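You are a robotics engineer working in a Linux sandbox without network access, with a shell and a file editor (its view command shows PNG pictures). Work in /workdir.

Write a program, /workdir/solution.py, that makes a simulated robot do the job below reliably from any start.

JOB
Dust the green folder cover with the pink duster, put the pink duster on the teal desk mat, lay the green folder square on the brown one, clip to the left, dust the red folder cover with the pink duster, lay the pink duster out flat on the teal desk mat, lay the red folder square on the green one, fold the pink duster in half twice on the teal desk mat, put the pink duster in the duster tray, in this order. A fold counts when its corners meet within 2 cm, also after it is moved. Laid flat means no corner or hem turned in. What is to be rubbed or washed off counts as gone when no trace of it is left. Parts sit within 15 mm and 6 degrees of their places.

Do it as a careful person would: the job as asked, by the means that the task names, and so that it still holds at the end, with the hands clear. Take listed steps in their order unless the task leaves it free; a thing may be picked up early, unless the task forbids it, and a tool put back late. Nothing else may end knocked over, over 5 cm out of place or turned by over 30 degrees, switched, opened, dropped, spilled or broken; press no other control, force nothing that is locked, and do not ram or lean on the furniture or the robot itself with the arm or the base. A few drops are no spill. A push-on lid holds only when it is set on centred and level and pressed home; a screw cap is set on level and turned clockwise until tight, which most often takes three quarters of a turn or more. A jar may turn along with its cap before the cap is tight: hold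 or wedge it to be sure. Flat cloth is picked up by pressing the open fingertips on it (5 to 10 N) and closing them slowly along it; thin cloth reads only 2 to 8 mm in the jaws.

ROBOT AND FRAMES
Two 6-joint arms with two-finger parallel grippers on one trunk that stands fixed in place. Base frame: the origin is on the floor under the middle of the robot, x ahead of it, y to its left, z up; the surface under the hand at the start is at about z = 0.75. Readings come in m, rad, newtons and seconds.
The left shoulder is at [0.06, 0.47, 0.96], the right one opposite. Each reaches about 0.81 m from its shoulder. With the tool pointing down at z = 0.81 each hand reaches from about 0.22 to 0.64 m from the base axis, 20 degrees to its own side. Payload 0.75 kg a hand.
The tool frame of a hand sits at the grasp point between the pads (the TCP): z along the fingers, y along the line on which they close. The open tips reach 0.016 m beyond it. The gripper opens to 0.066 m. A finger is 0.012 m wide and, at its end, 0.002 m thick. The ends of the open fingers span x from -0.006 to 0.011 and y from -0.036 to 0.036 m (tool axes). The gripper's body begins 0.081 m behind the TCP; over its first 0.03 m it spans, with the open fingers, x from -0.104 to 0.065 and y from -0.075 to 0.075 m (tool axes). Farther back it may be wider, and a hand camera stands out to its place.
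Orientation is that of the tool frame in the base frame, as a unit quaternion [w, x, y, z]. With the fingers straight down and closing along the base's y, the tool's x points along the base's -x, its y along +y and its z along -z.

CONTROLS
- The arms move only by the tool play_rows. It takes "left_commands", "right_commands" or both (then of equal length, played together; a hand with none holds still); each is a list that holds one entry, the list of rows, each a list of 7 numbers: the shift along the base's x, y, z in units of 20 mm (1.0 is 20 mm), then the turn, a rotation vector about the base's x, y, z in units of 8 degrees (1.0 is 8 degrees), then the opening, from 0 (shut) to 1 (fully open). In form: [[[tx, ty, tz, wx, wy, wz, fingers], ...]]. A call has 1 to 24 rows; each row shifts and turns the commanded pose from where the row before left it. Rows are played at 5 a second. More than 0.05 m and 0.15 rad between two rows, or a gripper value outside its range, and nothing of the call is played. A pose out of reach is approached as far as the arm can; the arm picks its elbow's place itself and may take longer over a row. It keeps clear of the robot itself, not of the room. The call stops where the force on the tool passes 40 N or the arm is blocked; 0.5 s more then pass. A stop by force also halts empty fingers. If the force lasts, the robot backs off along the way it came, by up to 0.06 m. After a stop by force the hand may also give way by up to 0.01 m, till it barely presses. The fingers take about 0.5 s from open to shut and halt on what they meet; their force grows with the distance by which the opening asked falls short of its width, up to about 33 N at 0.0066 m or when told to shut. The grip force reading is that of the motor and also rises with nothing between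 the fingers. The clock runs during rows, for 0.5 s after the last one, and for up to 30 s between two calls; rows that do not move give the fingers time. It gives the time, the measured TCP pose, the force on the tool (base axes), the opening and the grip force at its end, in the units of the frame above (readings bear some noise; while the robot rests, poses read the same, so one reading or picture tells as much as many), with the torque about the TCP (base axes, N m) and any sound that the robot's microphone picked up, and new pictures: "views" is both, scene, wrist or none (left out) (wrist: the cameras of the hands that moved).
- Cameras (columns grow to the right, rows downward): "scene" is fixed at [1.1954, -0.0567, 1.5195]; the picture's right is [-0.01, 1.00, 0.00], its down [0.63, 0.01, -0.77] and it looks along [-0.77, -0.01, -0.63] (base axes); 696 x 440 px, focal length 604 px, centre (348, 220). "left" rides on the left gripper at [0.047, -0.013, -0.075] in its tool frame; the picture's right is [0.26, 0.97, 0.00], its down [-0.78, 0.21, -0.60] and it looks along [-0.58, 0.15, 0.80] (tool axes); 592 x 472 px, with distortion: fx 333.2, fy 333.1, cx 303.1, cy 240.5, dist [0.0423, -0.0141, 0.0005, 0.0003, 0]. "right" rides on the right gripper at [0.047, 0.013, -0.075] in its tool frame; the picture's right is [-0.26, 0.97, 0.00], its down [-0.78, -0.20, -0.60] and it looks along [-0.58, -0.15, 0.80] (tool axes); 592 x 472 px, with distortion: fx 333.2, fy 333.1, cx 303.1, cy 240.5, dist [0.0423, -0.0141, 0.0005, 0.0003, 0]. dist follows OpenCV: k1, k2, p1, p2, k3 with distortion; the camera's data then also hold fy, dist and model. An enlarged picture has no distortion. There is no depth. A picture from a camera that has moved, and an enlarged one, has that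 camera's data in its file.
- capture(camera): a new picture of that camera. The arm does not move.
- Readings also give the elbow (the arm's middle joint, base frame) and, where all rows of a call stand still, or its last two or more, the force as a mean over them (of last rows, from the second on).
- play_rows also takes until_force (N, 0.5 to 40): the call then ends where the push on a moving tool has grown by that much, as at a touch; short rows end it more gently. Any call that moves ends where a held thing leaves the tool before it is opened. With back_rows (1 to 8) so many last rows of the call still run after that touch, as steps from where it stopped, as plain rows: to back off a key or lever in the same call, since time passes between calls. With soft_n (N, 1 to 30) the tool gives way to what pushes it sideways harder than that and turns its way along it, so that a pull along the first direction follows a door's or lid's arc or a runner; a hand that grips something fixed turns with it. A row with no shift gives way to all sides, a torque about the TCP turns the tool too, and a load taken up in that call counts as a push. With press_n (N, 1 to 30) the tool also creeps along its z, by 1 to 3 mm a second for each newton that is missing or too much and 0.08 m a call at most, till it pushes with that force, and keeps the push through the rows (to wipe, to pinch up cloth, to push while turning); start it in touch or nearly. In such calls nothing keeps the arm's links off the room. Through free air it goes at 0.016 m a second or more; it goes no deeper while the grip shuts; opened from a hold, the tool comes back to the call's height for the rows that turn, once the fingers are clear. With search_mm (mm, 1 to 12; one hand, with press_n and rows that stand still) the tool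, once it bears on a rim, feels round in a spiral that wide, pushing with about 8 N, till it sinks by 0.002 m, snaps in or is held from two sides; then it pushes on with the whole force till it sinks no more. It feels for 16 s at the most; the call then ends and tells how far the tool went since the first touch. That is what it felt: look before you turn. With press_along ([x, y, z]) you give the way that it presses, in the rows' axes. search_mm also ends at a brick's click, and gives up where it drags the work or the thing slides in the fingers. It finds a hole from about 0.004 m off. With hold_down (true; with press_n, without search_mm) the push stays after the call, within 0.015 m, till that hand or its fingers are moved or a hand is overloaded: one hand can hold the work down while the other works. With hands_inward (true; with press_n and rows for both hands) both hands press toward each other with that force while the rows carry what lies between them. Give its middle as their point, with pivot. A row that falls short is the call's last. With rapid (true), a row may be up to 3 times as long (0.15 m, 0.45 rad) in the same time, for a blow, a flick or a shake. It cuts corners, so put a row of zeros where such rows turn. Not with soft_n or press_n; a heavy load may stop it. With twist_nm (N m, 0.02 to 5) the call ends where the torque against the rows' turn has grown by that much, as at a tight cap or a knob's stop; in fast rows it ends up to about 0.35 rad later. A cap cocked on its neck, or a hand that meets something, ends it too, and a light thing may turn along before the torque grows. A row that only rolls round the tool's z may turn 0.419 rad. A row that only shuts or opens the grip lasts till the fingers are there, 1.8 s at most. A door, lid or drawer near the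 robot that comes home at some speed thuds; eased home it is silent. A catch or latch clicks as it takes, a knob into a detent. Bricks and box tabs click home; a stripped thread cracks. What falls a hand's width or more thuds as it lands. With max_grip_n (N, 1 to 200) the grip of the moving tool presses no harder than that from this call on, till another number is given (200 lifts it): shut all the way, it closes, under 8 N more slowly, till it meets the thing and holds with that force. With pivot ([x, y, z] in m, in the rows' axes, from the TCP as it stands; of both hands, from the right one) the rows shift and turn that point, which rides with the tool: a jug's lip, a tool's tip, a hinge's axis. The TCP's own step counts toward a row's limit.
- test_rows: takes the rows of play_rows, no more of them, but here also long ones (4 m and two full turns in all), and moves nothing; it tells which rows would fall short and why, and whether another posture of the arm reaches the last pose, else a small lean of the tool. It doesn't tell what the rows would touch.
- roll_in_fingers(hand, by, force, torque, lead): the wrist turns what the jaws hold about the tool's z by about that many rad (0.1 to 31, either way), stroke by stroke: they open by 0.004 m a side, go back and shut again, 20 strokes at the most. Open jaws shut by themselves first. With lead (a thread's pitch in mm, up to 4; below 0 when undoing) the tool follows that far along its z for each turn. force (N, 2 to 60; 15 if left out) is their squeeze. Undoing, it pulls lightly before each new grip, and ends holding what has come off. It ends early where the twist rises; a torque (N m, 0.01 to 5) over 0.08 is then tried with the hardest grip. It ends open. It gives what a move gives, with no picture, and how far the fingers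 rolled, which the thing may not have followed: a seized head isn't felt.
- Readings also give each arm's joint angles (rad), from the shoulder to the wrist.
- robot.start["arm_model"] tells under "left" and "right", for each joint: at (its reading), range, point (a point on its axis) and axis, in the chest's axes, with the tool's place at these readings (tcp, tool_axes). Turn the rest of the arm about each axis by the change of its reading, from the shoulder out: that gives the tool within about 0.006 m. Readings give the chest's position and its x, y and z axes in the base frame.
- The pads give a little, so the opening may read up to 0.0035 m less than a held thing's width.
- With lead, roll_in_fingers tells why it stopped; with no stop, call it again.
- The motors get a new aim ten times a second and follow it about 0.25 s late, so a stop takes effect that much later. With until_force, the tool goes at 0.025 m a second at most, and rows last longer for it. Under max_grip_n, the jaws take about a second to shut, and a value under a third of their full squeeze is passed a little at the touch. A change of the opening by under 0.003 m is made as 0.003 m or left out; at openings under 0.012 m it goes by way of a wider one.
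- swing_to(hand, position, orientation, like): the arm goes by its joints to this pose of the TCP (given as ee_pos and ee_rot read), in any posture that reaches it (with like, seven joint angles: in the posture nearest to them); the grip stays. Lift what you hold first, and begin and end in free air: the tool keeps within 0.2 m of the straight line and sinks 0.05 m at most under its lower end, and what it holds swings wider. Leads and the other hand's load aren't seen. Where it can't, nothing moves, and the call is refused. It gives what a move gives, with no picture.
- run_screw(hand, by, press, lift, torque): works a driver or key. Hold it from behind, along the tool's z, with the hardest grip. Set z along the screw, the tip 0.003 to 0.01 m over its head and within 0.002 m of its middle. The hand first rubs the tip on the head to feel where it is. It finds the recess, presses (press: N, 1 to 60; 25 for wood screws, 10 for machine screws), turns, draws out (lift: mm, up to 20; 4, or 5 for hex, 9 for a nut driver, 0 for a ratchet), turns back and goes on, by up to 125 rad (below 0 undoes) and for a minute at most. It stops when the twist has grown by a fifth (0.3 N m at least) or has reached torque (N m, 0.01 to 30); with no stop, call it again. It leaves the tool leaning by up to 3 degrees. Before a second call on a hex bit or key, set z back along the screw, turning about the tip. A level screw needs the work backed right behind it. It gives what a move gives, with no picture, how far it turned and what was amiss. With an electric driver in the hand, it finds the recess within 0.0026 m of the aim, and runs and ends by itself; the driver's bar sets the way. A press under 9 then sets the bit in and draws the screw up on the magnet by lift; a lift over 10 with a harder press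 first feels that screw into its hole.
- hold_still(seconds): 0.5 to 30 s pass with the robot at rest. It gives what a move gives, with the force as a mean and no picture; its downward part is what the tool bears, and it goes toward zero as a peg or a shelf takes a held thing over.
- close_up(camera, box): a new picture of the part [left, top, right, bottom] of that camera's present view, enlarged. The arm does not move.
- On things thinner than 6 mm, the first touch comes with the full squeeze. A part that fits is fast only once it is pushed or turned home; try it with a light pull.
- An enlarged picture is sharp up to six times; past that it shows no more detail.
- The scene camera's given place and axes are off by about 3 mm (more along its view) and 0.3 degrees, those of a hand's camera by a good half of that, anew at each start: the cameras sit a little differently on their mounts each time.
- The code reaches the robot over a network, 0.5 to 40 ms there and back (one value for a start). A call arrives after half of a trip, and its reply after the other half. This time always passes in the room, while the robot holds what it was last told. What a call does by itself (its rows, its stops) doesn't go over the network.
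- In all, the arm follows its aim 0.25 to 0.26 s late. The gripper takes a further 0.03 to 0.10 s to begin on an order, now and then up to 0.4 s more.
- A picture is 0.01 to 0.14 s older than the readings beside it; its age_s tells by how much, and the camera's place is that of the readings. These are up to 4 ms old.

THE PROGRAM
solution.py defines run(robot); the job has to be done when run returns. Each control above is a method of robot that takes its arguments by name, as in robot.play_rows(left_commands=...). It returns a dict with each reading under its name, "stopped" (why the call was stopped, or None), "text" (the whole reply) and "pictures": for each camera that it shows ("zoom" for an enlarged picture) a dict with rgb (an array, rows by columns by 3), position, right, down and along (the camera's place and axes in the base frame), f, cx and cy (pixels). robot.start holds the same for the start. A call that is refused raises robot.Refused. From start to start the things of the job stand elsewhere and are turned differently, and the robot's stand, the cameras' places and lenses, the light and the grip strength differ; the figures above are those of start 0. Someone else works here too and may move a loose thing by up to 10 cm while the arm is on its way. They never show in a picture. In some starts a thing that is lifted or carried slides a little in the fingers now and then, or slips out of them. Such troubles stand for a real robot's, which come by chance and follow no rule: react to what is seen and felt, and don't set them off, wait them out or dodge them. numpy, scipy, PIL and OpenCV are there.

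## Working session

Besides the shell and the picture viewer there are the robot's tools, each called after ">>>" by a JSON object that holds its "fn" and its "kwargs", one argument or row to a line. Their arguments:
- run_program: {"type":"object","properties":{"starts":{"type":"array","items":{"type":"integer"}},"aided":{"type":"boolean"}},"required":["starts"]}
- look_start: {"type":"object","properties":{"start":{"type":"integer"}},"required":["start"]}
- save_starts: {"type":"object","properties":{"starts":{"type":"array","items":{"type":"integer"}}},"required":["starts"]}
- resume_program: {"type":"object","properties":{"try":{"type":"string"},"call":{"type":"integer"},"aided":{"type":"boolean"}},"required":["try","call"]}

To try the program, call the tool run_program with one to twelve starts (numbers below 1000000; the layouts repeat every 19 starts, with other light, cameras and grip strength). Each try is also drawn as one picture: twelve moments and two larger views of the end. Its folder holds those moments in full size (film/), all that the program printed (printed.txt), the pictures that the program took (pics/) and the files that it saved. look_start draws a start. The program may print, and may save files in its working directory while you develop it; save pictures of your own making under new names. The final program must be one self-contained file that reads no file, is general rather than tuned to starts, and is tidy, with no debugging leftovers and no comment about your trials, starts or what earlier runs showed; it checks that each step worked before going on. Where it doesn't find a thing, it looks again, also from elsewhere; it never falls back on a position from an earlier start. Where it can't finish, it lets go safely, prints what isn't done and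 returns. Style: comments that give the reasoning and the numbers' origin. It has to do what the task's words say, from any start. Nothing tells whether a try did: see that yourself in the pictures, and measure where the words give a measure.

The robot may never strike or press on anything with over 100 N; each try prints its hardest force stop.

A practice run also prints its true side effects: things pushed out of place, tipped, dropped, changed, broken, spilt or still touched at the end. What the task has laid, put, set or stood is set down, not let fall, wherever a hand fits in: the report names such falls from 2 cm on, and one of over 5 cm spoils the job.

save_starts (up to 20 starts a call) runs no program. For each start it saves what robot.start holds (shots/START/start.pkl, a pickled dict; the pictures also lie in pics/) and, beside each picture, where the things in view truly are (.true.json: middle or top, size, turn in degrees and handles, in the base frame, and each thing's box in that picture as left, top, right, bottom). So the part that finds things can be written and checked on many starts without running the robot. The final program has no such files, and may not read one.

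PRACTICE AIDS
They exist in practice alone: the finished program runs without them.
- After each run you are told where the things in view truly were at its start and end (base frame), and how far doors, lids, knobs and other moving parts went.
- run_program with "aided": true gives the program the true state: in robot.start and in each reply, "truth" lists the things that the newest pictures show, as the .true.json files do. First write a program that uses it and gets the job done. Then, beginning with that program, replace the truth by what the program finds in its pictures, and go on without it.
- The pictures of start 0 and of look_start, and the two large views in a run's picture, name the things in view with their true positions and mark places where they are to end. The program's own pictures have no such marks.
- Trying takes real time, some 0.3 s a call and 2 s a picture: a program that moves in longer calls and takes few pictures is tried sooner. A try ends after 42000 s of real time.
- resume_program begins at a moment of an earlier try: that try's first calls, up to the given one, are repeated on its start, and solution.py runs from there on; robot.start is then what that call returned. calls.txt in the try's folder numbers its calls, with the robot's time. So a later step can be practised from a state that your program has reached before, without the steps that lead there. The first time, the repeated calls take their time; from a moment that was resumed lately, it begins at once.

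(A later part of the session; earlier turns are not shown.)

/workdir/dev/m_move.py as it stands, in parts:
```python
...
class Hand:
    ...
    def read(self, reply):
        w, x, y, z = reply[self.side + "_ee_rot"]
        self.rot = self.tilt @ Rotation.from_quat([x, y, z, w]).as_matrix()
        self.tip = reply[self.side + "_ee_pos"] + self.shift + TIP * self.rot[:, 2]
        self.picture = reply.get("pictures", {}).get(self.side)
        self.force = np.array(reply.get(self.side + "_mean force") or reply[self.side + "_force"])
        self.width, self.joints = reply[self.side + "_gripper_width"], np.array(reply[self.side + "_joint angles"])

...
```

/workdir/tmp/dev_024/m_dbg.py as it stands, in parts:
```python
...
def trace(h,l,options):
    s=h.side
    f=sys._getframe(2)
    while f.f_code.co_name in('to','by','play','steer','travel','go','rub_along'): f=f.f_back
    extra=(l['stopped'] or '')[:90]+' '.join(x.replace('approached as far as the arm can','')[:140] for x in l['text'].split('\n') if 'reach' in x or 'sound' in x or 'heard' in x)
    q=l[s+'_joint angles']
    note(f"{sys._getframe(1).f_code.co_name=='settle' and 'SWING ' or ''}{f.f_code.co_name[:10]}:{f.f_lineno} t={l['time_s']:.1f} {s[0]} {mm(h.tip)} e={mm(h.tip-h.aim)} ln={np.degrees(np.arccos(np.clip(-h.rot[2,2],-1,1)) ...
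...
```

```bash
cd /workdir; cat > tmp/ws.py <<'E'
import re,glob,sys,itertools
for f in sorted(glob.glob(f'runs/{sys.argv[1]}_*/trace.txt')):
    t=open(f).read()
    for part in t.split('### ')[1:]:
        if not part.startswith('dust'): continue
        o=''
        for side in 'lr':
            ws=re.findall(rf'(?:rub|hold_aside|pinch):\d+ t=\S+ {side} .* w=(\d\.\d) g=(\d+)',part)
            o+=f' {side}: '+' '.join(f'{k}x{len(list(g))}' for k,g in itertools.groupby(w for w,_ in ws))+(f' g{ws[0][1]}-{ws[-1][1]}' if ws else '')
        off=re.findall(r'# off down left (\[.*?\])',part); err=re.findall(r'# err wrist (\[.*?\])',part)
        print(f[14:18],part[9:12],off,err,'STOP' if 'left the tool' in part else '',o)
E
python tmp/ws.py 025
```

```text
7011 gre ['[0 0 4]'] ['[1 0]']   l: 8.7x1 3.2x4 2.0x31 g16-22 r: 7.0x1 2.9x35 g17-8
7011 red ['[2 2 4]'] ['[-1 -2]']   l: 8.7x1 3.2x4 4.1x1 3.2x2 3.5x13 3.2x4 3.5x1 3.2x1 3.5x1 3.2x1 3.5x1 3.2x8 g17-5 r: 7.0x1 2.9x37 g16-6
7014 gre ['[2 -1 5]'] ['[-1 6]'] STOP  l: 7.1x1 2.5x36 g0-17 r: 9.6x1 2.8x36 g9-7
7014 red ['[1 2 3]'] ['[-5 4]']   l: 2.8x14 2.5x1 2.8x4 2.5x2 2.8x15 2.5x2 g21-21 r: 2.8x1 2.5x37 g18-17
7016 gre ['[0 1 3]'] ['[-1 0]']   l: 4.1x1 2.4x4 3.2x1 2.4x1 3.0x1 2.4x1 2.7x1 2.4x1 2.7x1 2.4x9 3.2x1 2.4x1 3.0x1 2.4x1 2.7x1 2.4x11 g26-33 r: 2.4x37 g32-32
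7016 red ['[1 1 4]'] ['[1 0]']   l: 2.4x38 g31-32 r: 2.4x38 g32-32
7017 gre ['[1 3 0]'] ['[0 0]']   l: 4.0x1 2.4x4 3.2x1 2.4x36 g26-34 r: 2.4x42 g32-33
7017 red ['[1 6 0]'] ['[1 1]'] STOP  l: 2.4x5 2.2x1 2.0x22 0.0x1 g33-25 r: 2.4x29 g33-32
7017 red [] []   l:  r: 
7017 red [] []   l:  r: 
7020 gre ['[0 2 1]'] ['[1 0]']   l: 2.4x65 g33-33 r: 2.1x1 2.0x1 1.8x2 1.5x5 1.4x2 1.3x18 1.1x36 g33-33
7020 red ['[0 0 4]'] ['[1 0]']   l: 2.4x4 2.2x71 g34-33 r: 5.0x1 2.4x34 2.5x40 g29-33
7026 gre ['[2 1 2]'] ['[0 0]']   l: 7.9x1 2.9x4 1.7x1 1.6x1 1.7x1 1.6x4 1.7x1 1.6x1 1.7x1 1.6x5 1.7x1 1.6x5 1.7x1 1.6x1 1.7x1 1.6x1 1.7x1 1.6x5 1.7x4 1.6x1 g22-27 r: 6.5x1 2.9x40 g19-9
7026 red ['[3 1 3]'] ['[2 0]'] STOP  l: 7.5x1 2.5x22 2.6x3 2.5x2 2.6x15 2.5x5 g8-27 r: 6.9x1 2.5x47 g0-24
7027 gre ['[1 0 3]'] ['[0 2]']   l: 2.6x1 2.3x4 2.6x1 2.3x3 2.6x1 2.3x1 2.6x1 2.3x8 2.6x1 2.3x5 2.6x1 2.3x1 2.6x1 2.3x1 2.6x1 2.3x10 g33-33 r: 2.6x6 2.3x35 g33-33
7027 red ['[2 1 3]'] ['[2 3]']   l: 2.6x1 2.3x53 g29-28 r: 2.9x1 2.6x6 2.3x47 g33-33
7031 gre ['[1 0 4]'] ['[1 0]']   l: 4.9x1 2.3x4 3.9x1 2.5x1 2.6x1 2.3x1 2.5x1 2.3x12 2.5x1 2.3x1 2.5x1 2.3x1 2.5x1 2.3x11 g26-33 r: 2.7x1 2.3x13 2.5x1 2.3x5 2.5x3 2.3x2 2.5x13 g33-34
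7031 red ['[2 1 4]'] ['[3 0]']   l: 2.6x1 2.3x4 3.2x1 2.5x8 2.3x1 2.5x5 2.3x2 2.5x4 2.3x1 2.5x4 2.3x2 2.5x8 2.3x2 2.5x5 2.3x2 2.5x7 2.3x1 2.5x2 2.3x3 2.5x1 2.3x5 g29-28 r: 2.5x6 2.3x63 g32-31
7040 gre ['[2 3 3]'] []   l: 2.7x1 2.6x26 2.4x1 2.6x1 2.4x1 2.6x1 2.4x7 g32-31 r: 2.6x38 g32-32
7040 red ['[-1 1 2]'] []   l: 2.4x3 2.2x6 2.4x1 2.2x12 2.4x1 2.2x1 2.4x16 g32-32 r: 2.6x21 2.4x19 g32-32
7041 gre ['[1 -3 7]'] ['[0 0]'] STOP  l: 2.4x5 2.6x1 2.4x42 g33-33 r: 4.8x1 2.6x3 2.4x44 g24-33
7041 red ['[0 -1 5]'] ['[1 0]']   l: 2.6x7 2.4x39 g33-33 r: 2.6x3 2.4x4 2.2x39 g27-26
7043 gre ['[2 1 4]'] ['[1 -1]']   l: 6.3x1 2.5x4 4.5x1 2.7x1 2.5x3 1.9x33 1.8x1 1.9x5 g18-22 r: 2.5x6 2.4x2 2.5x1 2.4x21 2.2x4 2.4x1 2.2x9 2.4x1 2.2x1 2.4x3 g22-22
7043 red ['[1 0 2]'] ['[-1 -3]']   l: 2.7x1 2.5x16 2.4x1 2.5x2 2.4x7 2.5x1 2.4x19 g20-20 r: 6.9x1 2.9x46 g17-8
7048 gre ['[1 -3 5]'] ['[1 -1]']   l: 5.3x1 2.4x4 4.3x1 2.4x36 g29-32 r: 2.4x42 g32-32
7048 red ['[1 3 4]'] ['[1 -2]']   l: 2.4x49 g32-32 r: 2.4x49 g32-32
```

```bash
cd /workdir; n=$(grep -n '### dust the red' runs/025_start7031/trace.txt | head -1 | cut -d: -f1); sed -n "$n,\$p" runs/025_start7031/trace.txt | sed '/### lay the duster/q' | grep -v " r \[\|^pinch\|^# off\|^# err\|^# cal\|^hold_a" | sed 's/ w=.*//' | tr '\n' '~' | sed 's/~# push/ push/g; s/~# moved? red/ mv/g' | tr '~' '\n' | cut -c1-220
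```

```text
### dust the red cover
## find from_scene red [442 307 799] 2.9 0.97
## find from_scene teal [488 -83 754] -1.2 0.99
## scene [[359 62 757] [352 -233 757] [618 -234 757] [627 60 758]] 1.0 0.763 
hover:887 t=234.0 l [360 49 873] e=[-3 0 5] ln=8 F=[0 -2 3]
# moved? teal [0 0 0] 0.99
## wrist [[359 62 757] [352 -233 757] [618 -234 757] [627 60 758]] 1.0 0.763 
## find from_scene red [442 308 799] 2.9 0.96
rub:1090 t=251.7 l [462 339 824] e=[-8 0 0] ln=2 F=[-9 1 2] mv [0 0 0] 0.69
rub:1094 t=252.9 l [485 336 810] e=[-5 -4 13] ln=1 F=[-10 1 16]
rub:1108 t=256.2 l [287 378 814] e=[3 1 5] ln=1 F=[7 -3 0] push 0 3.5 7.6 mv [-1 1 0] 0.61
rub:1108 t=258.8 l [586 358 810] e=[-7 -8 6] ln=1 F=[-14 2 10] push 1 9.2 7.5 mv [0 1 0] 0.65
rub:1108 t=261.6 l [289 326 812] e=[3 2 4] ln=1 F=[6 -3 0] push 2 4.4 7.1 mv [1 1 0] 0.64
rub:1108 t=264.3 l [591 308 810] e=[-5 -5 3] ln=2 F=[-16 4 7] push 3 6.2 9.4 mv [0 1 0] 0.56
rub:1108 t=267.1 l [294 274 811] e=[5 2 3] ln=1 F=[7 -4 1] push 4 4.7 6.9 mv [0 1 0] 0.68
rub:1108 t=269.7 l [592 259 809] e=[-6 -2 1] ln=2 F=[-17 5 4] push 5 3.6 9.6 mv [-1 1 0] 0.44
rub:1108 t=272.3 l [296 217 810] e=[4 -2 3] ln=1 F=[6 -6 0] push 6 3.8 6.9 mv [0 1 0] 0.75
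rub:1108 t=276.1 l [291 225 810] e=[-1 6 6] ln=1 F=[-4 7 6] push 7 4.8 6.3 mv [0 1 0] 0.72
rub:1108 t=281.1 l [600 246 809] e=[1 11 3] ln=2 F=[-14 8 6] push 8 6.6 8.6 mv [-1 0 0] 0.49
rub:1108 t=286.1 l [589 379 809] e=[-3 -13 0] ln=2 F=[11 -4 5] push 9 7.1 10.0 mv [-2 2 0] 0.56
rub:1108 t=291.1 l [283 376 811] e=[-1 -1 5] ln=1 F=[7 -4 -2] push 10 0.8 6.4
rub:1108 t=294.9 l [283 372 810] e=[-1 -4 6] ln=1 F=[5 -4 1] push 10 3.7 4.3 mv [-2 4 0] 0.59
rub:1108 t=299.3 l [293 228 808] e=[1 9 6] ln=1 F=[-4 8 11] push 11 10.5 4.8 mv [-2 3 0] 0.7
## find from_scene red [439 311 799] 3.8 0.97
## wiped red f[441 303 792]4/0
rub:1090 t=307.9 l [459 343 825] e=[-8 0 1] ln=2 F=[-9 2 2] mv [0 0 0] 0.72
rub:1094 t=309.0 l [481 340 807] e=[-6 -4 10] ln=1 F=[-12 2 15]
rub:1108 t=312.4 l [280 379 810] e=[-1 1 3] ln=1 F=[7 -2 -2] push 0 1.7 6.1 mv [-10 3 0] 0.61
## find from_scene red [429 314 799] 6.1 0.96
## wiped red f[430 306 792]6/0
rub:1090 t=321.4 l [447 347 826] e=[-9 0 2] ln=2 F=[-8 2 1] mv [0 0 0] 0.71
rub:1094 t=322.6 l [468 345 807] e=[-8 -4 10] ln=1 F=[-12 2 16]
rub:1108 t=325.9 l [267 374 812] e=[-1 0 4] ln=1 F=[6 -1 -3] push 0 1.2 7.0
rub:1108 t=329.6 l [269 376 809] e=[2 2 3] ln=1 F=[7 -2 -1] push 0 3.0 5.1 mv [-10 3 0] 0.58
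## find from_scene red [418 316 799] 8.6 0.95
## wiped red f[420 308 792]9/0
rub:1090 t=338.5 l [434 350 826] e=[-9 0 2] ln=2 F=[-9 2 2] mv [0 0 0] 0.72
rub:1094 t=339.7 l [456 349 807] e=[-7 -4 10] ln=2 F=[-12 1 16]
rub:1108 t=343.0 l [256 369 815] e=[3 0 8] ln=1 F=[6 -2 -2] push 0 2.4 6.8 mv [-7 1 0] 0.61
rub:1108 t=345.6 l [556 383 809] e=[-6 -6 5] ln=2 F=[-12 2 7] push 1 6.5 6.6 mv [-8 1 0] 0.7
rub:1108 t=348.4 l [265 318 811] e=[3 1 5] ln=1 F=[6 -4 -2] push 2 2.2 5.6 mv [-7 1 0] 0.61
rub:1108 t=351.1 l [563 332 809] e=[-7 -5 4] ln=2 F=[-14 2 8] push 3 7.5 7.2 mv [-7 1 0] 0.58
rub:1108 t=354.0 l [271 268 810] e=[1 3 5] ln=1 F=[7 -5 -1] push 4 2.5 4.6 mv [-4 2 0] 0.67
rub:1108 t=356.6 l [571 283 809] e=[-7 -2 3] ln=2 F=[-14 4 4] push 5 3.5 8.2 mv [-8 1 0] 0.45
## find from_scene red [410 317 799] 11.0 0.95
## wiped red f[412 309 792]11/0
rub:1090 t=365.4 l [425 352 827] e=[-9 0 3] ln=2 F=[-8 2 2] mv [0 0 0] 0.7
rub:1094 t=366.6 l [445 353 807] e=[-8 -4 10] ln=2 F=[-12 1 16]
rub:1108 t=369.9 l [566 290 808] e=[-5 -3 3] ln=2 F=[-14 4 5] push 0 4.6 6.8 mv [0 0 0] 0.42
rub:1108 t=372.6 l [275 210 809] e=[1 2 2] ln=1 F=[6 -5 -2] push 1 1.3 6.7
rub:1108 t=376.3 l [277 211 808] e=[3 3 2] ln=1 F=[6 -6 -1] push 1 2.4 4.9 mv [5 1 0] 0.73
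rub:1108 t=380.1 l [272 215 807] e=[-2 7 7] ln=1 F=[-4 8 5] push 2 4.1 3.6 mv [4 1 0] 0.74
rub:1108 t=385.1 l [576 279 808] e=[0 11 3] ln=1 F=[-14 8 6] push 3 5.8 6.2 mv [0 0 0] 0.41
rub:1108 t=389.7 l [547 411 808] e=[0 -12 1] ln=2 F=[10 -4 4] push 4 6.1 6.6 mv [-8 -1 0] 0.67
rub:1108 t=394.7 l [244 361 810] e=[0 -2 5] ln=1 F=[5 -4 -2] push 5 1.4 4.9
rub:1108 t=398.4 l [245 363 809] e=[1 0 5] ln=1 F=[5 -4 0] push 5 3.0 3.1 mv [-8 0 0] 0.59
rub:1108 t=402.9 l [272 217 803] e=[-2 8 4] ln=1 F=[-4 5 2] push 6 0.4 1.7
rub:1108 t=406.6 l [271 215 799] e=[-4 6 3] ln=1 F=[-4 5 1] push 6 0.0 -0.6
rub:1108 t=410.3 l [271 215 797] e=[-3 7 2] ln=1 F=[-4 6 1] push 6 -0.4 -2.2 mv [6 -28 0] 0.03
## find from_scene red [485 234 799] 48.5 0.97
## wiped red f[487 228 792]48/0
rub:1090 t=419.0 l [481 273 827] e=[-2 -3 3] ln=1 F=[2 -1 3] mv [0 0 0] 0.72
rub:1094 t=420.2 l [489 282 807] e=[-7 -9 10] ln=1 F=[-12 2 13]
rub:1108 t=424.9 l [445 71 803] e=[1 6 1] ln=1 F=[-10 11 5] push 0 3.3 4.7 mv [-3 6 0] 0.55
## find from_scene red [485 234 799] 48.5 0.97
## wiped red f[488 227 792]48/0
# dust total med 0.122 hidden 0 low [] changed [(0 4 19) (0 5 19) (1 4 13) (1 5 16)]
rub:1090 t=433.1 l [484 273 829] e=[1 -3 5] ln=1 F=[1 -2 4] mv [0 0 0] 0.74
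rub:1094 t=434.3 l [492 284 807] e=[-4 -8 10] ln=1 F=[-11 3 12]
rub:1108 t=438.8 l [345 160 807] e=[10 -1 3] ln=1 F=[7 -6 5] push 0 9.1 3.2 mv [0 0 0] 0.85
rub:1108 t=442.7 l [330 171 807] e=[4 1 1] ln=1 F=[7 -6 2] push 1 6.3 4.9 mv [0 0 0] 0.85
rub:1108 t=446.6 l [333 177 807] e=[4 2 1] ln=1 F=[7 -6 1] push 2 5.0 5.2 mv [0 0 0] 0.84
## find from_scene red [485 234 799] 48.5 0.96
## wiped red f[488 228 792]48/0
# dust total med 0.121 hidden 0 low [] changed []
### lay the duster out flat
```

```bash
cd /workdir; n=$(grep -n '### lay the duster out' runs/025_start7031/trace.txt | head -1 | cut -d: -f1); sed -n "$n,\$p" runs/025_start7031/trace.txt | sed '/### lay the red/q' | cut -c1-170 | grep -v "^park\|^let_go\|^# moved"; echo ......; n=$(grep -n '### fold the duster' runs/025_start7031/trace.txt | head -1 | cut -d: -f1); sed -n "$n,\$p" runs/025_start7031/trace.txt | cut -c1-170 | grep -v "^park\|^let_go\|^# moved\|^# off" | head -75
```

```text
### lay the duster out flat
lay_down:1004 t=454.1 l [645 40 1042] e=[-3 -4 -12] ln=55 F=[-16 11 -4] w=2.3 g=29  
lay_down:1004 t=454.1 r [636 -210 1043] e=[-5 7 -11] ln=30 F=[-15 -6 -7] w=2.3 g=31  
lay_down:1006 t=458.3 l [389 48 788] e=[-1 -1 -5] ln=8 F=[7 -10 -1] w=2.3 g=29  
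lay_down:1006 t=458.3 r [383 -209 797] e=[-2 3 4] ln=8 F=[2 1 3] w=2.3 g=31  
lay_down:1007 t=459.6 l [369 50 766] e=[-1 -1 -4] ln=9 F=[8 -12 -2] w=2.3 g=29  
lay_down:1007 t=459.6 r [363 -210 766] e=[-1 4 5] ln=9 F=[2 3 4] w=2.3 g=31  
## laid [[360 64 758] [350 -233 757] [617 -231 757] [587 63 757]] 0.95 0.809 
# err laid short=35 filled=1.08 [-5 5] [-5 0] [-1 1] [3 3]
## find from_scene teal [488 -83 754] -1.2 0.89
## scene [[360 64 758] [350 -233 757] [617 -231 757] [587 63 757]] 0.95 0.809 
# err scene [-5 5] [-5 0] [0 2] [3 3]
hover:887 t=466.7 l [359 54 870] e=[-1 0 3] ln=8 F=[0 -2 3] w=65.7 g=0  
hover:887 t=466.7 r [348 -208 871] e=[-4 1 4] ln=7 F=[-1 1 3] w=66.0 g=0  
# cal left 80 [0 31 -3] [-2.7  0.1  0.1]
# cal right 76 [0 0 0] [ 0.  -0.1  0. ]
## wrist [[360 64 758] [350 -233 757] [617 -231 757] [587 63 757]] 0.95 0.809 
# err wrist [0 25] [0 0]
pinch:893 t=468.0 l [364 81 806] e=[-1 8 -1] ln=8 F=[-6 10 2] w=33.5 g=0  
pinch:893 t=468.0 r [353 -207 812] e=[-4 1 4] ln=7 F=[1 1 2] w=34.1 g=0  
# off low left [-1 8 49] w 33.5
# off low right [-4 1 54] w 34.1
pinch:895 t=469.1 l [366 73 779] e=[0 8 -2] ln=9 F=[-6 12 2] w=33.5 g=0  
pinch:895 t=469.1 r [357 -209 780] e=[-3 1 4] ln=9 F=[1 1 3] w=30.9 g=0  
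pinch:896 t=470.2 l [368 68 766] e=[4 3 4] ln=9 F=[1 -2 3] w=33.5 g=0  
pinch:896 t=470.2 r [358 -210 761] e=[-1 -1 4] ln=9 F=[2 1 3] w=30.9 g=0  
# off down left [3 -5 9] w 33.5
# off down right [2 -2 3] w 30.9
pinch:901 t=474.3 l [372 65 759] e=[7 0 -3] ln=11 F=[1 -1 8] w=2.5 g=26  
pinch:901 t=474.3 r [361 -208 760] e=[2 1 4] ln=10 F=[0 -1 9] w=2.5 g=27  
# off shut left [7 -8 2] w 2.5
# off shut right [5 0 3] w 2.5
pinch:906 t=475.6 l [375 68 786] e=[-9 3 -18] ln=9 F=[-1 -2 -5] w=2.5 g=26  
pinch:906 t=475.6 r [362 -208 797] e=[-11 1 -8] ln=8 F=[-1 3 -6] w=2.5 g=27  
# off lifted left [10 -5 28] w 2.5
# off lifted right [6 1 40] w 2.5
lay_down:1004 t=478.2 l [646 45 1039] e=[-1 1 -15] ln=63 F=[-15 13 -3] w=2.3 g=26  
lay_down:1004 t=478.2 r [638 -215 1042] e=[-4 2 -12] ln=30 F=[-15 -6 -6] w=2.5 g=28  
lay_down:1006 t=482.3 l [390 55 777] e=[-1 6 -16] ln=7 F=[11 -14 -4] w=2.3 g=26  
lay_down:1006 t=482.3 r [384 -213 796] e=[-1 -1 3] ln=7 F=[1 0 3] w=2.5 g=27  
lay_down:1007 t=483.6 l [371 52 765] e=[2 8 -16] ln=9 F=[9 -13 -4] w=2.3 g=26  
lay_down:1007 t=483.6 r [364 -213 766] e=[0 -3 4] ln=9 F=[1 0 2] w=2.5 g=27  
## laid [[369 51 773] [350 -235 757] [616 -242 757] [605 53 758]] 0.91 0.806 
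# err laid short=14 filled=1.01 [-17 17] [-5 0] [1 1] [3 6]
### lay the red folder on the green one
......
### fold the duster twice
## laid [[391 -61 766] [351 -235 757] [618 -231 757] [613 57 758]] 0.87 0.785 
# err laid short=54 filled=1.02 [-44 68] [-4 -1] [0 1] [1 6]
## find from_scene teal [488 -83 754] -1.0 0.89
## scene [[391 -61 766] [351 -235 757] [618 -231 757] [613 57 758]] 0.87 0.785 
# err scene [-43 68] [-4 -1] [0 2] [2 6]
hover:887 t=714.6 l [350 -16 880] e=[-4 -8 12] ln=16 F=[-3 0 9] w=66.0 g=0  
hover:887 t=714.6 r [347 -215 862] e=[-6 -4 -6] ln=12 F=[1 1 -4] w=66.0 g=0  
# cal left 62 [0 0 0] [-1.4  0.   0. ]
# cal right 77 [-4 2 -2] [-0.   0.8  0.6]
## wrist [[391 -61 766] [351 -235 757] [618 -231 757] [613 57 758]] 0.87 0.785 
# err wrist None [2 0]
pinch:893 t=715.9 l [353 -17 823] e=[-1 -9 16] ln=16 F=[1 -3 11] w=34.1 g=0  
pinch:893 t=715.9 r [351 -217 802] e=[-7 -7 -6] ln=12 F=[2 1 -3] w=32.0 g=0  
pinch:895 t=717.2 l [357 -16 795] e=[2 -17 32] ln=17 F=[1 -2 19] w=31.1 g=0  
pinch:895 t=717.2 r [357 -219 772] e=[-8 -15 -13] ln=13 F=[4 -2 -10] w=32.0 g=0  
pinch:896 t=718.6 l [357 -17 785] e=[5 -26 50] ln=17 F=[-11 20 29] w=31.1 g=0  
pinch:896 t=718.6 r [360 -219 761] e=[-6 -24 -12] ln=14 F=[0 -12 7] w=32.5 g=2  
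pinch:901 t=722.1 l [353 8 780] e=[1 -1 45] ln=11 F=[-2 3 14] w=0.3 g=0  
pinch:901 t=722.1 r [365 -211 762] e=[-1 -16 -12] ln=16 F=[-4 -12 9] w=2.5 g=33  
pinch:906 t=723.5 l [359 16 805] e=[-6 8 -21] ln=8 F=[-1 1 -5] w=0.3 g=0  
pinch:906 t=723.5 r [369 -212 808] e=[-8 -2 1] ln=16 F=[-1 1 -5] w=2.3 g=33  
put_back:918 t=724.8 l [352 15 774] e=[-1 7 -15] ln=15 F=[8 -12 -4] w=0.3 g=0  
put_back:918 t=724.8 r [365 -214 778] e=[0 -3 12] ln=16 F=[2 0 3] w=2.3 g=33  
## find from_scene teal [488 -83 754] -1.0 0.89
## scene [[391 -59 767] [351 -231 757] [611 -236 757] [613 57 758]] 0.87 0.785 
# err scene [-43 66] [-11 -1] [1 1] [2 6]
hover:887 t=732.1 l [348 -18 889] e=[-4 -9 21] ln=18 F=[0 -4 14] w=65.7 g=0  
hover:887 t=732.1 r [341 -215 871] e=[-5 -7 4] ln=13 F=[1 0 -5] w=65.7 g=0  
# cal left 67 [0 0 0] [-0.1  0.   0. ]
# cal right 87 [0 0 -1] [-0.  -0.1 -0.2]
## wrist [[391 -59 767] [351 -231 757] [611 -236 757] [613 57 758]] 0.87 0.785 
# err wrist None [0 -1]
pinch:893 t=733.5 l [350 -21 830] e=[-4 -13 22] ln=18 F=[1 -4 13] w=33.5 g=0  
pinch:893 t=733.5 r [352 -217 811] e=[-6 -10 3] ln=13 F=[2 0 -6] w=33.5 g=0  
pinch:895 t=735.1 l [356 -16 795] e=[-4 -21 38] ln=17 F=[-4 5 21] w=33.5 g=0  
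pinch:895 t=735.1 r [359 -219 773] e=[-4 -22 -3] ln=13 F=[3 -6 -11] w=33.5 g=0  
pinch:896 t=736.2 l [356 -16 785] e=[-2 -29 49] ln=17 F=[-10 17 29] w=33.5 g=0  
pinch:896 t=736.2 r [361 -217 761] e=[0 -32 -3] ln=15 F=[4 -16 3] w=34.1 g=1  
pinch:901 t=739.7 l [361 15 756] e=[3 2 20] ln=11 F=[-2 3 10] w=2.3 g=33  
pinch:901 t=739.7 r [360 -189 766] e=[-1 -5 2] ln=19 F=[-4 -9 7] w=0.0 g=26  
pinch:906 t=741.5 l [364 22 777] e=[0 0 0] ln=8 F=[-2 6 1] w=2.0 g=33  stopped in row 4 (right hand): the held thing left the tool; the commanded pose is now the
pinch:906 t=741.5 r [362 -193 801] e=[0 0 0] ln=17 F=[0 -1 -1] w=0.0 g=25  stopped in row 4 (right hand): the held thing left the tool; the commanded pose is now the
put_back:918 t=742.6 l [355 25 760] e=[3 3 -7] ln=14 F=[9 -12 -4] w=2.0 g=33  
put_back:918 t=742.6 r [354 -193 774] e=[4 1 6] ln=16 F=[2 -1 3] w=0.0 g=25  
SWING park:705 t=747.8 l [162 220 1015] e=[2 0 -5] ln=1 F=[3 -6 3] w=65.5 g=0  
## find from_scene teal [488 -83 754] -1.0 0.89
## scene [[361 56 757] [347 -227 757] [611 -236 757] [614 56 758]] 0.98 0.765 
# err scene [-8 3] [-7 -2] [1 1] [1 7]
hover:887 t=750.4 l [361 45 872] e=[3 2 5] ln=9 F=[-2 7 10] w=65.5 g=0  
hover:887 t=750.4 r [357 -222 864] e=[11 -17 -4] ln=9 F=[3 -9 -2] w=66.0 g=0  
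# cal left 74 [-1 0 -1] [ 1.   0.4 -0.2]
# cal right 108 [4 0 4] [-0.2 -0.5 -0.3]
## wrist [[361 56 757] [347 -227 757] [611 -236 757] [614 56 758]] 0.98 0.765 
# err wrist [1 24] [0 -1]
pinch:893 t=751.8 l [366 64 803] e=[-2 0 -4] ln=8 F=[2 -2 3] w=36.3 g=0  
pinch:893 t=751.8 r [361 -202 813] e=[5 2 5] ln=9 F=[0 1 2] w=36.0 g=0  
pinch:895 t=752.9 l [368 65 779] e=[-2 1 -5] ln=9 F=[0 -1 2] w=36.3 g=0  
pinch:895 t=752.9 r [355 -205 780] e=[4 0 5] ln=9 F=[1 1 3] w=36.0 g=0  
pinch:896 t=754.2 l [368 65 759] e=[-2 1 -7] ln=9 F=[2 -4 2] w=36.3 g=0  
pinch:896 t=754.2 r [354 -204 761] e=[2 0 5] ln=9 F=[-2 -3 8] w=36.1 g=1  
pinch:901 t=757.9 l [370 65 756] e=[-1 1 -10] ln=10 F=[-3 3 9] w=3.1 g=33  
pinch:901 t=757.9 r [358 -203 761] e=[7 1 5] ln=9 F=[-2 -3 10] w=2.6 g=28  
pinch:906 t=759.2 l [375 73 783] e=[-7 8 -18] ln=8 F=[-1 1 -5] w=2.6 g=33  
pinch:906 t=759.2 r [364 -205 799] e=[-6 -1 -6] ln=8 F=[-1 1 -6] w=2.5 g=27  
lay_down:1004 t=761.8 l [647 47 1041] e=[0 2 -13] ln=62 F=[-15 14 -4] w=2.3 g=33  
lay_down:1004 t=761.8 r [642 -210 1045] e=[0 6 -9] ln=31 F=[-15 -6 -6] w=2.3 g=28  
lay_down:1006 t=765.9 l [389 57 779] e=[-1 8 -14] ln=8 F=[10 -14 -4] w=2.3 g=33  
lay_down:1006 t=765.9 r [389 -210 799] e=[4 2 6] ln=9 F=[2 0 2] w=2.3 g=27  
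lay_down:1007 t=767.2 l [370 52 765] e=[1 11 -14] ln=9 F=[9 -13 -5] w=2.3 g=33  
lay_down:1007 t=767.2 r [365 -211 765] e=[5 3 6] ln=9 F=[2 0 4] w=2.3 g=27  
## laid [[355 44 757] [350 -236 757] [614 -243 757] [621 54 758]] 0.97 0.763 
# err laid short=11 filled=1.01 [-4 5] [-4 -1] [0 2] [1 6]
## find from_scene teal [488 -83 754] -1.0 0.89
## scene [[355 44 757] [350 -236 757] [614 -243 757] [621 54 758]] 0.97 0.763 
```

```bash
cd /workdir; cat > tmp/cal.py <<'E'
import re,glob,sys,numpy as np,collections
R=collections.defaultdict(list)
for f in sorted(glob.glob('runs/02[2-5]_*/trace.txt')):
    seen=set(); prev=''
    for l in open(f):
        m=re.match(r'# cal (\w+) (\d+) \[(.*?)\] \[(.*?)\]',l)
        if m:
            s=np.array(m[3].split(),float); r=np.array(m[4].split(),float)
            kind='first' if m[1] not in seen else prev
            seen.add(m[1]); R[kind].append((np.linalg.norm(s),np.linalg.norm(r),int(m[2]),f[5:18],m[1],m[3],m[4]))
        m=re.match(r'(\w+):\d+ t=',l)
        if m: prev=m[1]
        if l.startswith('# moved? teal'): prev='near'
for k,v in R.items():
    a=np.array([x[:3] for x in v]); print(k,len(v),'shift',np.percentile(a[:,0],[50,90,99,100]).round(1),'rot',np.percentile(a[:,1],[50,90,99,100]).round(1),'sup',a[:,2].min())
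    for x in sorted(v,reverse=True)[:4]: print('    ',x[2:])
E
python tmp/cal.py; grep -h "rub:1094.* l \[" runs/025*/trace.txt | sed 's/.*e=\[\(.*\)\] ln.*F=\[\(.*\)\] w.*/\1 \2/' | awk '{printf "%s/%s ", $3,$6}'; echo; grep -h "^# moved? \(red\|green\)" runs/025*/trace.txt | awk '{gsub(/[\[\]]/,""); d=sqrt($4*$4+$5*$5); if(d>3) print}' | head -40 | tr '\n' ';'; grep -c "^## wiped" runs/025*/trace.txt | tr '\n' ' '
```

```text
first 96 shift [ 7.3 12.7 17.1 17.7] rot [3.1 6.7 7.6 7.8] sup 69.0
     (100, '022_start4023', 'left', '5 17 0', ' 0.7  1.7 -0. ')
     (80, '023_start6005', 'left', '-17 0 2', '-2.  -0.5 -2.8')
     (84, '022_start5014', 'right', '-5 15 5', ' 0.1 -2.5  1.6')
     (73, '025_start7027', 'left', '8 -14 -1', ' 1.4 -4.8 -2.6')
near 348 shift [ 0.   2.2 15.  31.1] rot [0.2 0.7 2.3 7.8] sup 9.0
     (80, '025_start7031', 'left', '0 31 -3', '-2.7  0.1  0.1')
     (64, '023_start6021', 'right', '-1 8 26', '-7.8  0.3  0.5')
     (85, '022_start4020', 'right', '1 15 0', '-2.1 -0.2 -0.2')
     (76, '023_start6021', 'left', '1 -15 0', ' 1.8 -0.   0.4')
second_fol 44 shift [ 3.2  8.  11.8 12.4] rot [1.1 2.3 3.3 3.3] sup 48.0
     (76, '022_start5017', 'right', '-10 2 -7', '0.1 0.5 0.9')
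     (97, '024_start7022', 'right', '-6 -7 -6', '-1.4 -0.4 -1.7')
     (67, '024_start7012', 'right', '-8 2 -6', '0.1 0.6 0.9')
     (95, '025_start7020', 'right', '-7 -1 -5', '-0.1 -0.7 -0.6')
hover 132 shift [ 2.4  6.  10.7 12.7] rot [1.  3.  6.6 6.8] sup 19.0
     (88, '024_start7022', 'right', '-4 12 1', '3.4 0.2 0.5')
     (77, '022_start5014', 'left', '-9 -5 3', '-1.  -0.7  0.3')
     (73, '025_start7041', 'right', '-7 8 0', '3.4 0.8 0. ')
     (69, '022_start4020', 'right', '-3 9 0', '3.7 0.6 0.7')
look_at_pa 12 shift [ 3.5  5.  10.7 11.4] rot [1.4 2.2 3.7 3.9] sup 65.0
     (88, '022_start5017', 'right', '10 -2 5', ' 0.1 -0.4 -1.1')
     (65, '022_start4022', 'right', '0 5 -1', '-1.  -1.8 -0.7')
     (92, '022_start2030', 'right', '4 1 -2', '2.1 3.2 0.9')
     (98, '022_start5001', 'right', '4 0 2', '-0.3 -1.2 -0.9')
top_corner 50 shift [2.  4.9 8.  8.6] rot [0.8 2.3 2.6 2.6] sup 62.0
     (79, '024_start7012', 'right', '7 -4 3', '-0.2 -0.7 -0.8')
     (96, '025_start7020', 'right', '2 7 0', ' 0.7  0.2 -0.2')
     (91, '025_start7027', 'right', '0 0 -6', '1.9 1.6 0.9')
     (86, '024_start7022', 'right', '1 5 2', '1.7 0.  1.1')
6/4 6/4 9/10 6/4 11/13 12/11 12/15 12/16 10/12 10/12 6/9 7/7 10/12 7/9 7/8 6/4 6/3 9/11 9/12 7/10 7/10 8/10 6/8 6/8 6/8 6/9 6/9 6/8 6/7 10/8 10/9 10/8 11/11 11/11 11/13 11/12 11/15 10/13 10/12 5/7 5/6 5/6 5/6 14/15 12/15 13/16 10/15 10/16 10/16 10/16 10/13 10/12 6/12 5/10 8/12 7/8 12/11 12/9 11/8 11/7 8/13 8/13 8/12 8/11 11/10 7/6 7/6 7/4 6/9 6/9 7/9 7/10 14/15 11/12 11/12 13/16 12/16 12/16 11/16 
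# moved? green 0 6 0 0.43;# moved? red -6 5 0 0.31;# moved? red 0 4 0 0.28;# moved? red 0 5 0 0.56;# moved? green -1 -4 0 0.41;# moved? green 10 0 0 0.63;# moved? green 8 1 0 0.69;# moved? green 6 1 0 0.66;# moved? green 4 0 0 0.72;# moved? green 4 0 0 0.66;# moved? red 12 1 0 0.66;# moved? red 14 1 0 0.69;# moved? green 13 1 0 0.66;# moved? green 0 -4 0 0.29;# moved? red 14 0 0 0.66;# moved? red 14 0 0 0.68;# moved? green 0 -5 0 0.38;# moved? green 10 0 0 0.61;# moved? red 11 0 0 0.66;# moved? red 14 0 0 0.66;# moved? red -2 4 0 0.59;# moved? red -2 3 0 0.7;# moved? red -10 3 0 0.61;# moved? red -10 3 0 0.58;# moved? red -7 1 0 0.61;# moved? red -8 1 0 0.7;# moved? red -7 1 0 0.61;# moved? red -7 1 0 0.58;# moved? red -4 2 0 0.67;# moved? red -8 1 0 0.45;# moved? red 5 1 0 0.73;# moved? red 4 1 0 0.74;# moved? red -8 -1 0 0.67;# moved? red -8 0 0 0.59;# moved? red 6 -28 0 0.03;# moved? red -3 6 0 0.55;# moved? red 5 2 0 0.66;# moved? green 0 -5 0 0.49;# moved? green 0 -5 0 0.44;# moved? red 0 -4 0 0.43;runs/025_start7011/trace.txt:4 runs/025_start7014/trace.txt:4 runs/025_start7016/trace.txt:4 runs/025_start7017/trace.txt:4 runs/025_start7020/trace.txt:12 runs/025_start7026/trace.txt:7 runs/025_start7027/trace.txt:7 runs/025_start7031/trace.txt:9 runs/025_start7040/trace.txt:4 runs/025_start7041/trace.txt:8 runs/025_start7043/trace.txt:8 runs/025_start7048/trace.txt:7 
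```

```bash
cd /workdir; for s in 7011 7014 7016 7020 7026 7027 7040 7041 7043 7048; do echo $s $(grep "^## wiped\|^# dust" runs/025_start$s/trace.txt | sed 's/## wiped //; s/# dust total med/D/; s/hidden//' | cut -c1-130 | tr '\n' ';'); done
```

```text
7011 green[445 249 806]-2/0 red f[446 277 792]-3/0;green[445 249 806]-1/0 red f[446 277 792]-2/0;D 0.154 0 low [] changed [];red f[446 277 792]-2/0;red f[447 277 792]-2/0;D 0.116 0 low [] changed [];
7014 green[436 216 806]5/0 red f[435 244 792]4/0;green[437 216 806]5/0 red f[435 244 792]4/0;D 0.15 6 low [] changed [];red f[437 243 792]4/0;red f[439 242 792]5/0;D 0.115 10 low [] changed [];
7016 green[400 188 806]0/0 red f[400 216 792]-1/0;green[400 188 806]0/0 red f[400 216 792]-1/0;D 0.145 0 low [] changed [];red f[401 215 792]-1/0;red f[401 215 792]-1/0;D 0.117 0 low [] changed [];
7020 green[450 164 806]6/0 red f[448 192 792]5/0;green[450 165 806]6/0 red f[448 193 792]5/0;green[451 165 806]6/0 red f[448 193 792]5/0;D 0.139 0 low [(3 3 5) (4 3 5) (5 0 0) (5 1 44) (5 3 45)] changed [(3 2 32) (4 0 17) (4 2 17)];green[451 165 806]6/0 red f[448 193 792]5/0;D 0.138 0 low [(3 3 0) (4 2 38) (4 3 5) (5 0 -13) (5 1 18) (5 3 38)] changed [];green[451 165 806]6/0 red f[448 193 792]5/0;D 0.138 0 low [(3 3 -4) (4 2 42) (4 3 4) (5 0 -12) (5 1 20) (5 3 43)] changed [];red f[448 193 792]5/0;red f[449 192 792]5/0;red f[448 193 792]5/0;red f[449 193 792]5/0;D 0.108 0 low [(2 2 29) (3 2 34) (4 2 9) (5 0 49) (5 2 21)] changed [];red f[449 192 792]5/0;D 0.105 0 low [(1 2 45) (2 2 24) (3 2 37) (4 2 9) (5 2 27)] changed [];red f[449 192 792]5/0;D 0.108 0 low [(2 2 39) (3 2 40) (4 2 11) (5 2 29)] changed [(0 2 28) (1 2 23) (2 1 25) (2 2 15) (3 1 13)];red f[449 192 792]5/0;D 0.107 0 low [(2 2 35) (3 2 39) (4 2 10) (5 2 26)] changed [];
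7026 green[439 226 806]2/0 red f[438 254 792]1/0;green[439 225 806]2/0 red f[439 254 792]1/0;green[440 225 806]3/0 red f[439 253 792]2/0;D 0.156 0 low [] changed [];red f[439 253 792]1/0;red f[439 253 792]2/0;red f[439 253 792]2/0;red f[440 253 792]2/0;D 0.121 0 low [] changed [];
7027 green[424 273 806]1/0 red f[424 301 792]0/0;green[424 273 806]1/0 red f[424 301 792]0/0;green[425 273 806]1/0 red f[424 301 792]0/0;D 0.163 0 low [] changed [];red f[425 300 792]0/0;red f[425 300 792]0/0;red f[426 300 792]1/0;red f[426 300 792]1/0;D 0.117 0 low [] changed [];
7040 green[385 102 806]1/0 red f[385 130 792]0/0;green[385 102 806]1/0 red f[386 130 792]0/0;D 0.159 0 low [] changed [];red f[386 130 792]0/0;red f[386 129 792]0/0;D 0.125 0 low [] changed [];
7041 green[504 257 806]0/0 red f[504 285 792]-1/0;green[504 257 806]0/0 red f[504 285 792]-1/0;green[505 257 806]0/0 red f[505 285 792]-1/0;green[505 257 806]0/0 red f[505 285 792]-1/0;D 0.156 0 low [] changed [];red f[505 285 792]-1/0;red f[505 285 792]-1/0;red f[506 285 792]-1/0;red f[506 285 792]-1/0;D 0.123 0 low [] changed [];
7043 green[499 256 806]0/0 red f[499 284 792]-1/0;green[499 256 806]0/0 red f[500 284 792]-1/0;green[499 256 806]0/0 red f[500 284 792]-1/0;green[500 256 806]0/0 red f[500 284 792]-1/0;D 0.155 0 low [] changed [];red f[500 283 792]-1/0;red f[501 283 792]-1/0;red f[501 283 792]-1/0;red f[501 283 792]-1/0;D 0.119 0 low [] changed [];
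7048 green[460 271 806]3/0 red f[459 299 792]2/0;green[460 270 806]3/0 red f[459 298 792]2/0;green[460 270 806]3/0 red f[459 298 792]2/0;D 0.154 0 low [] changed [];red f[460 298 792]2/0;red f[461 298 792]2/0;red f[461 299 792]2/0;red f[461 298 792]2/0;D 0.121 0 low [] changed [];
```

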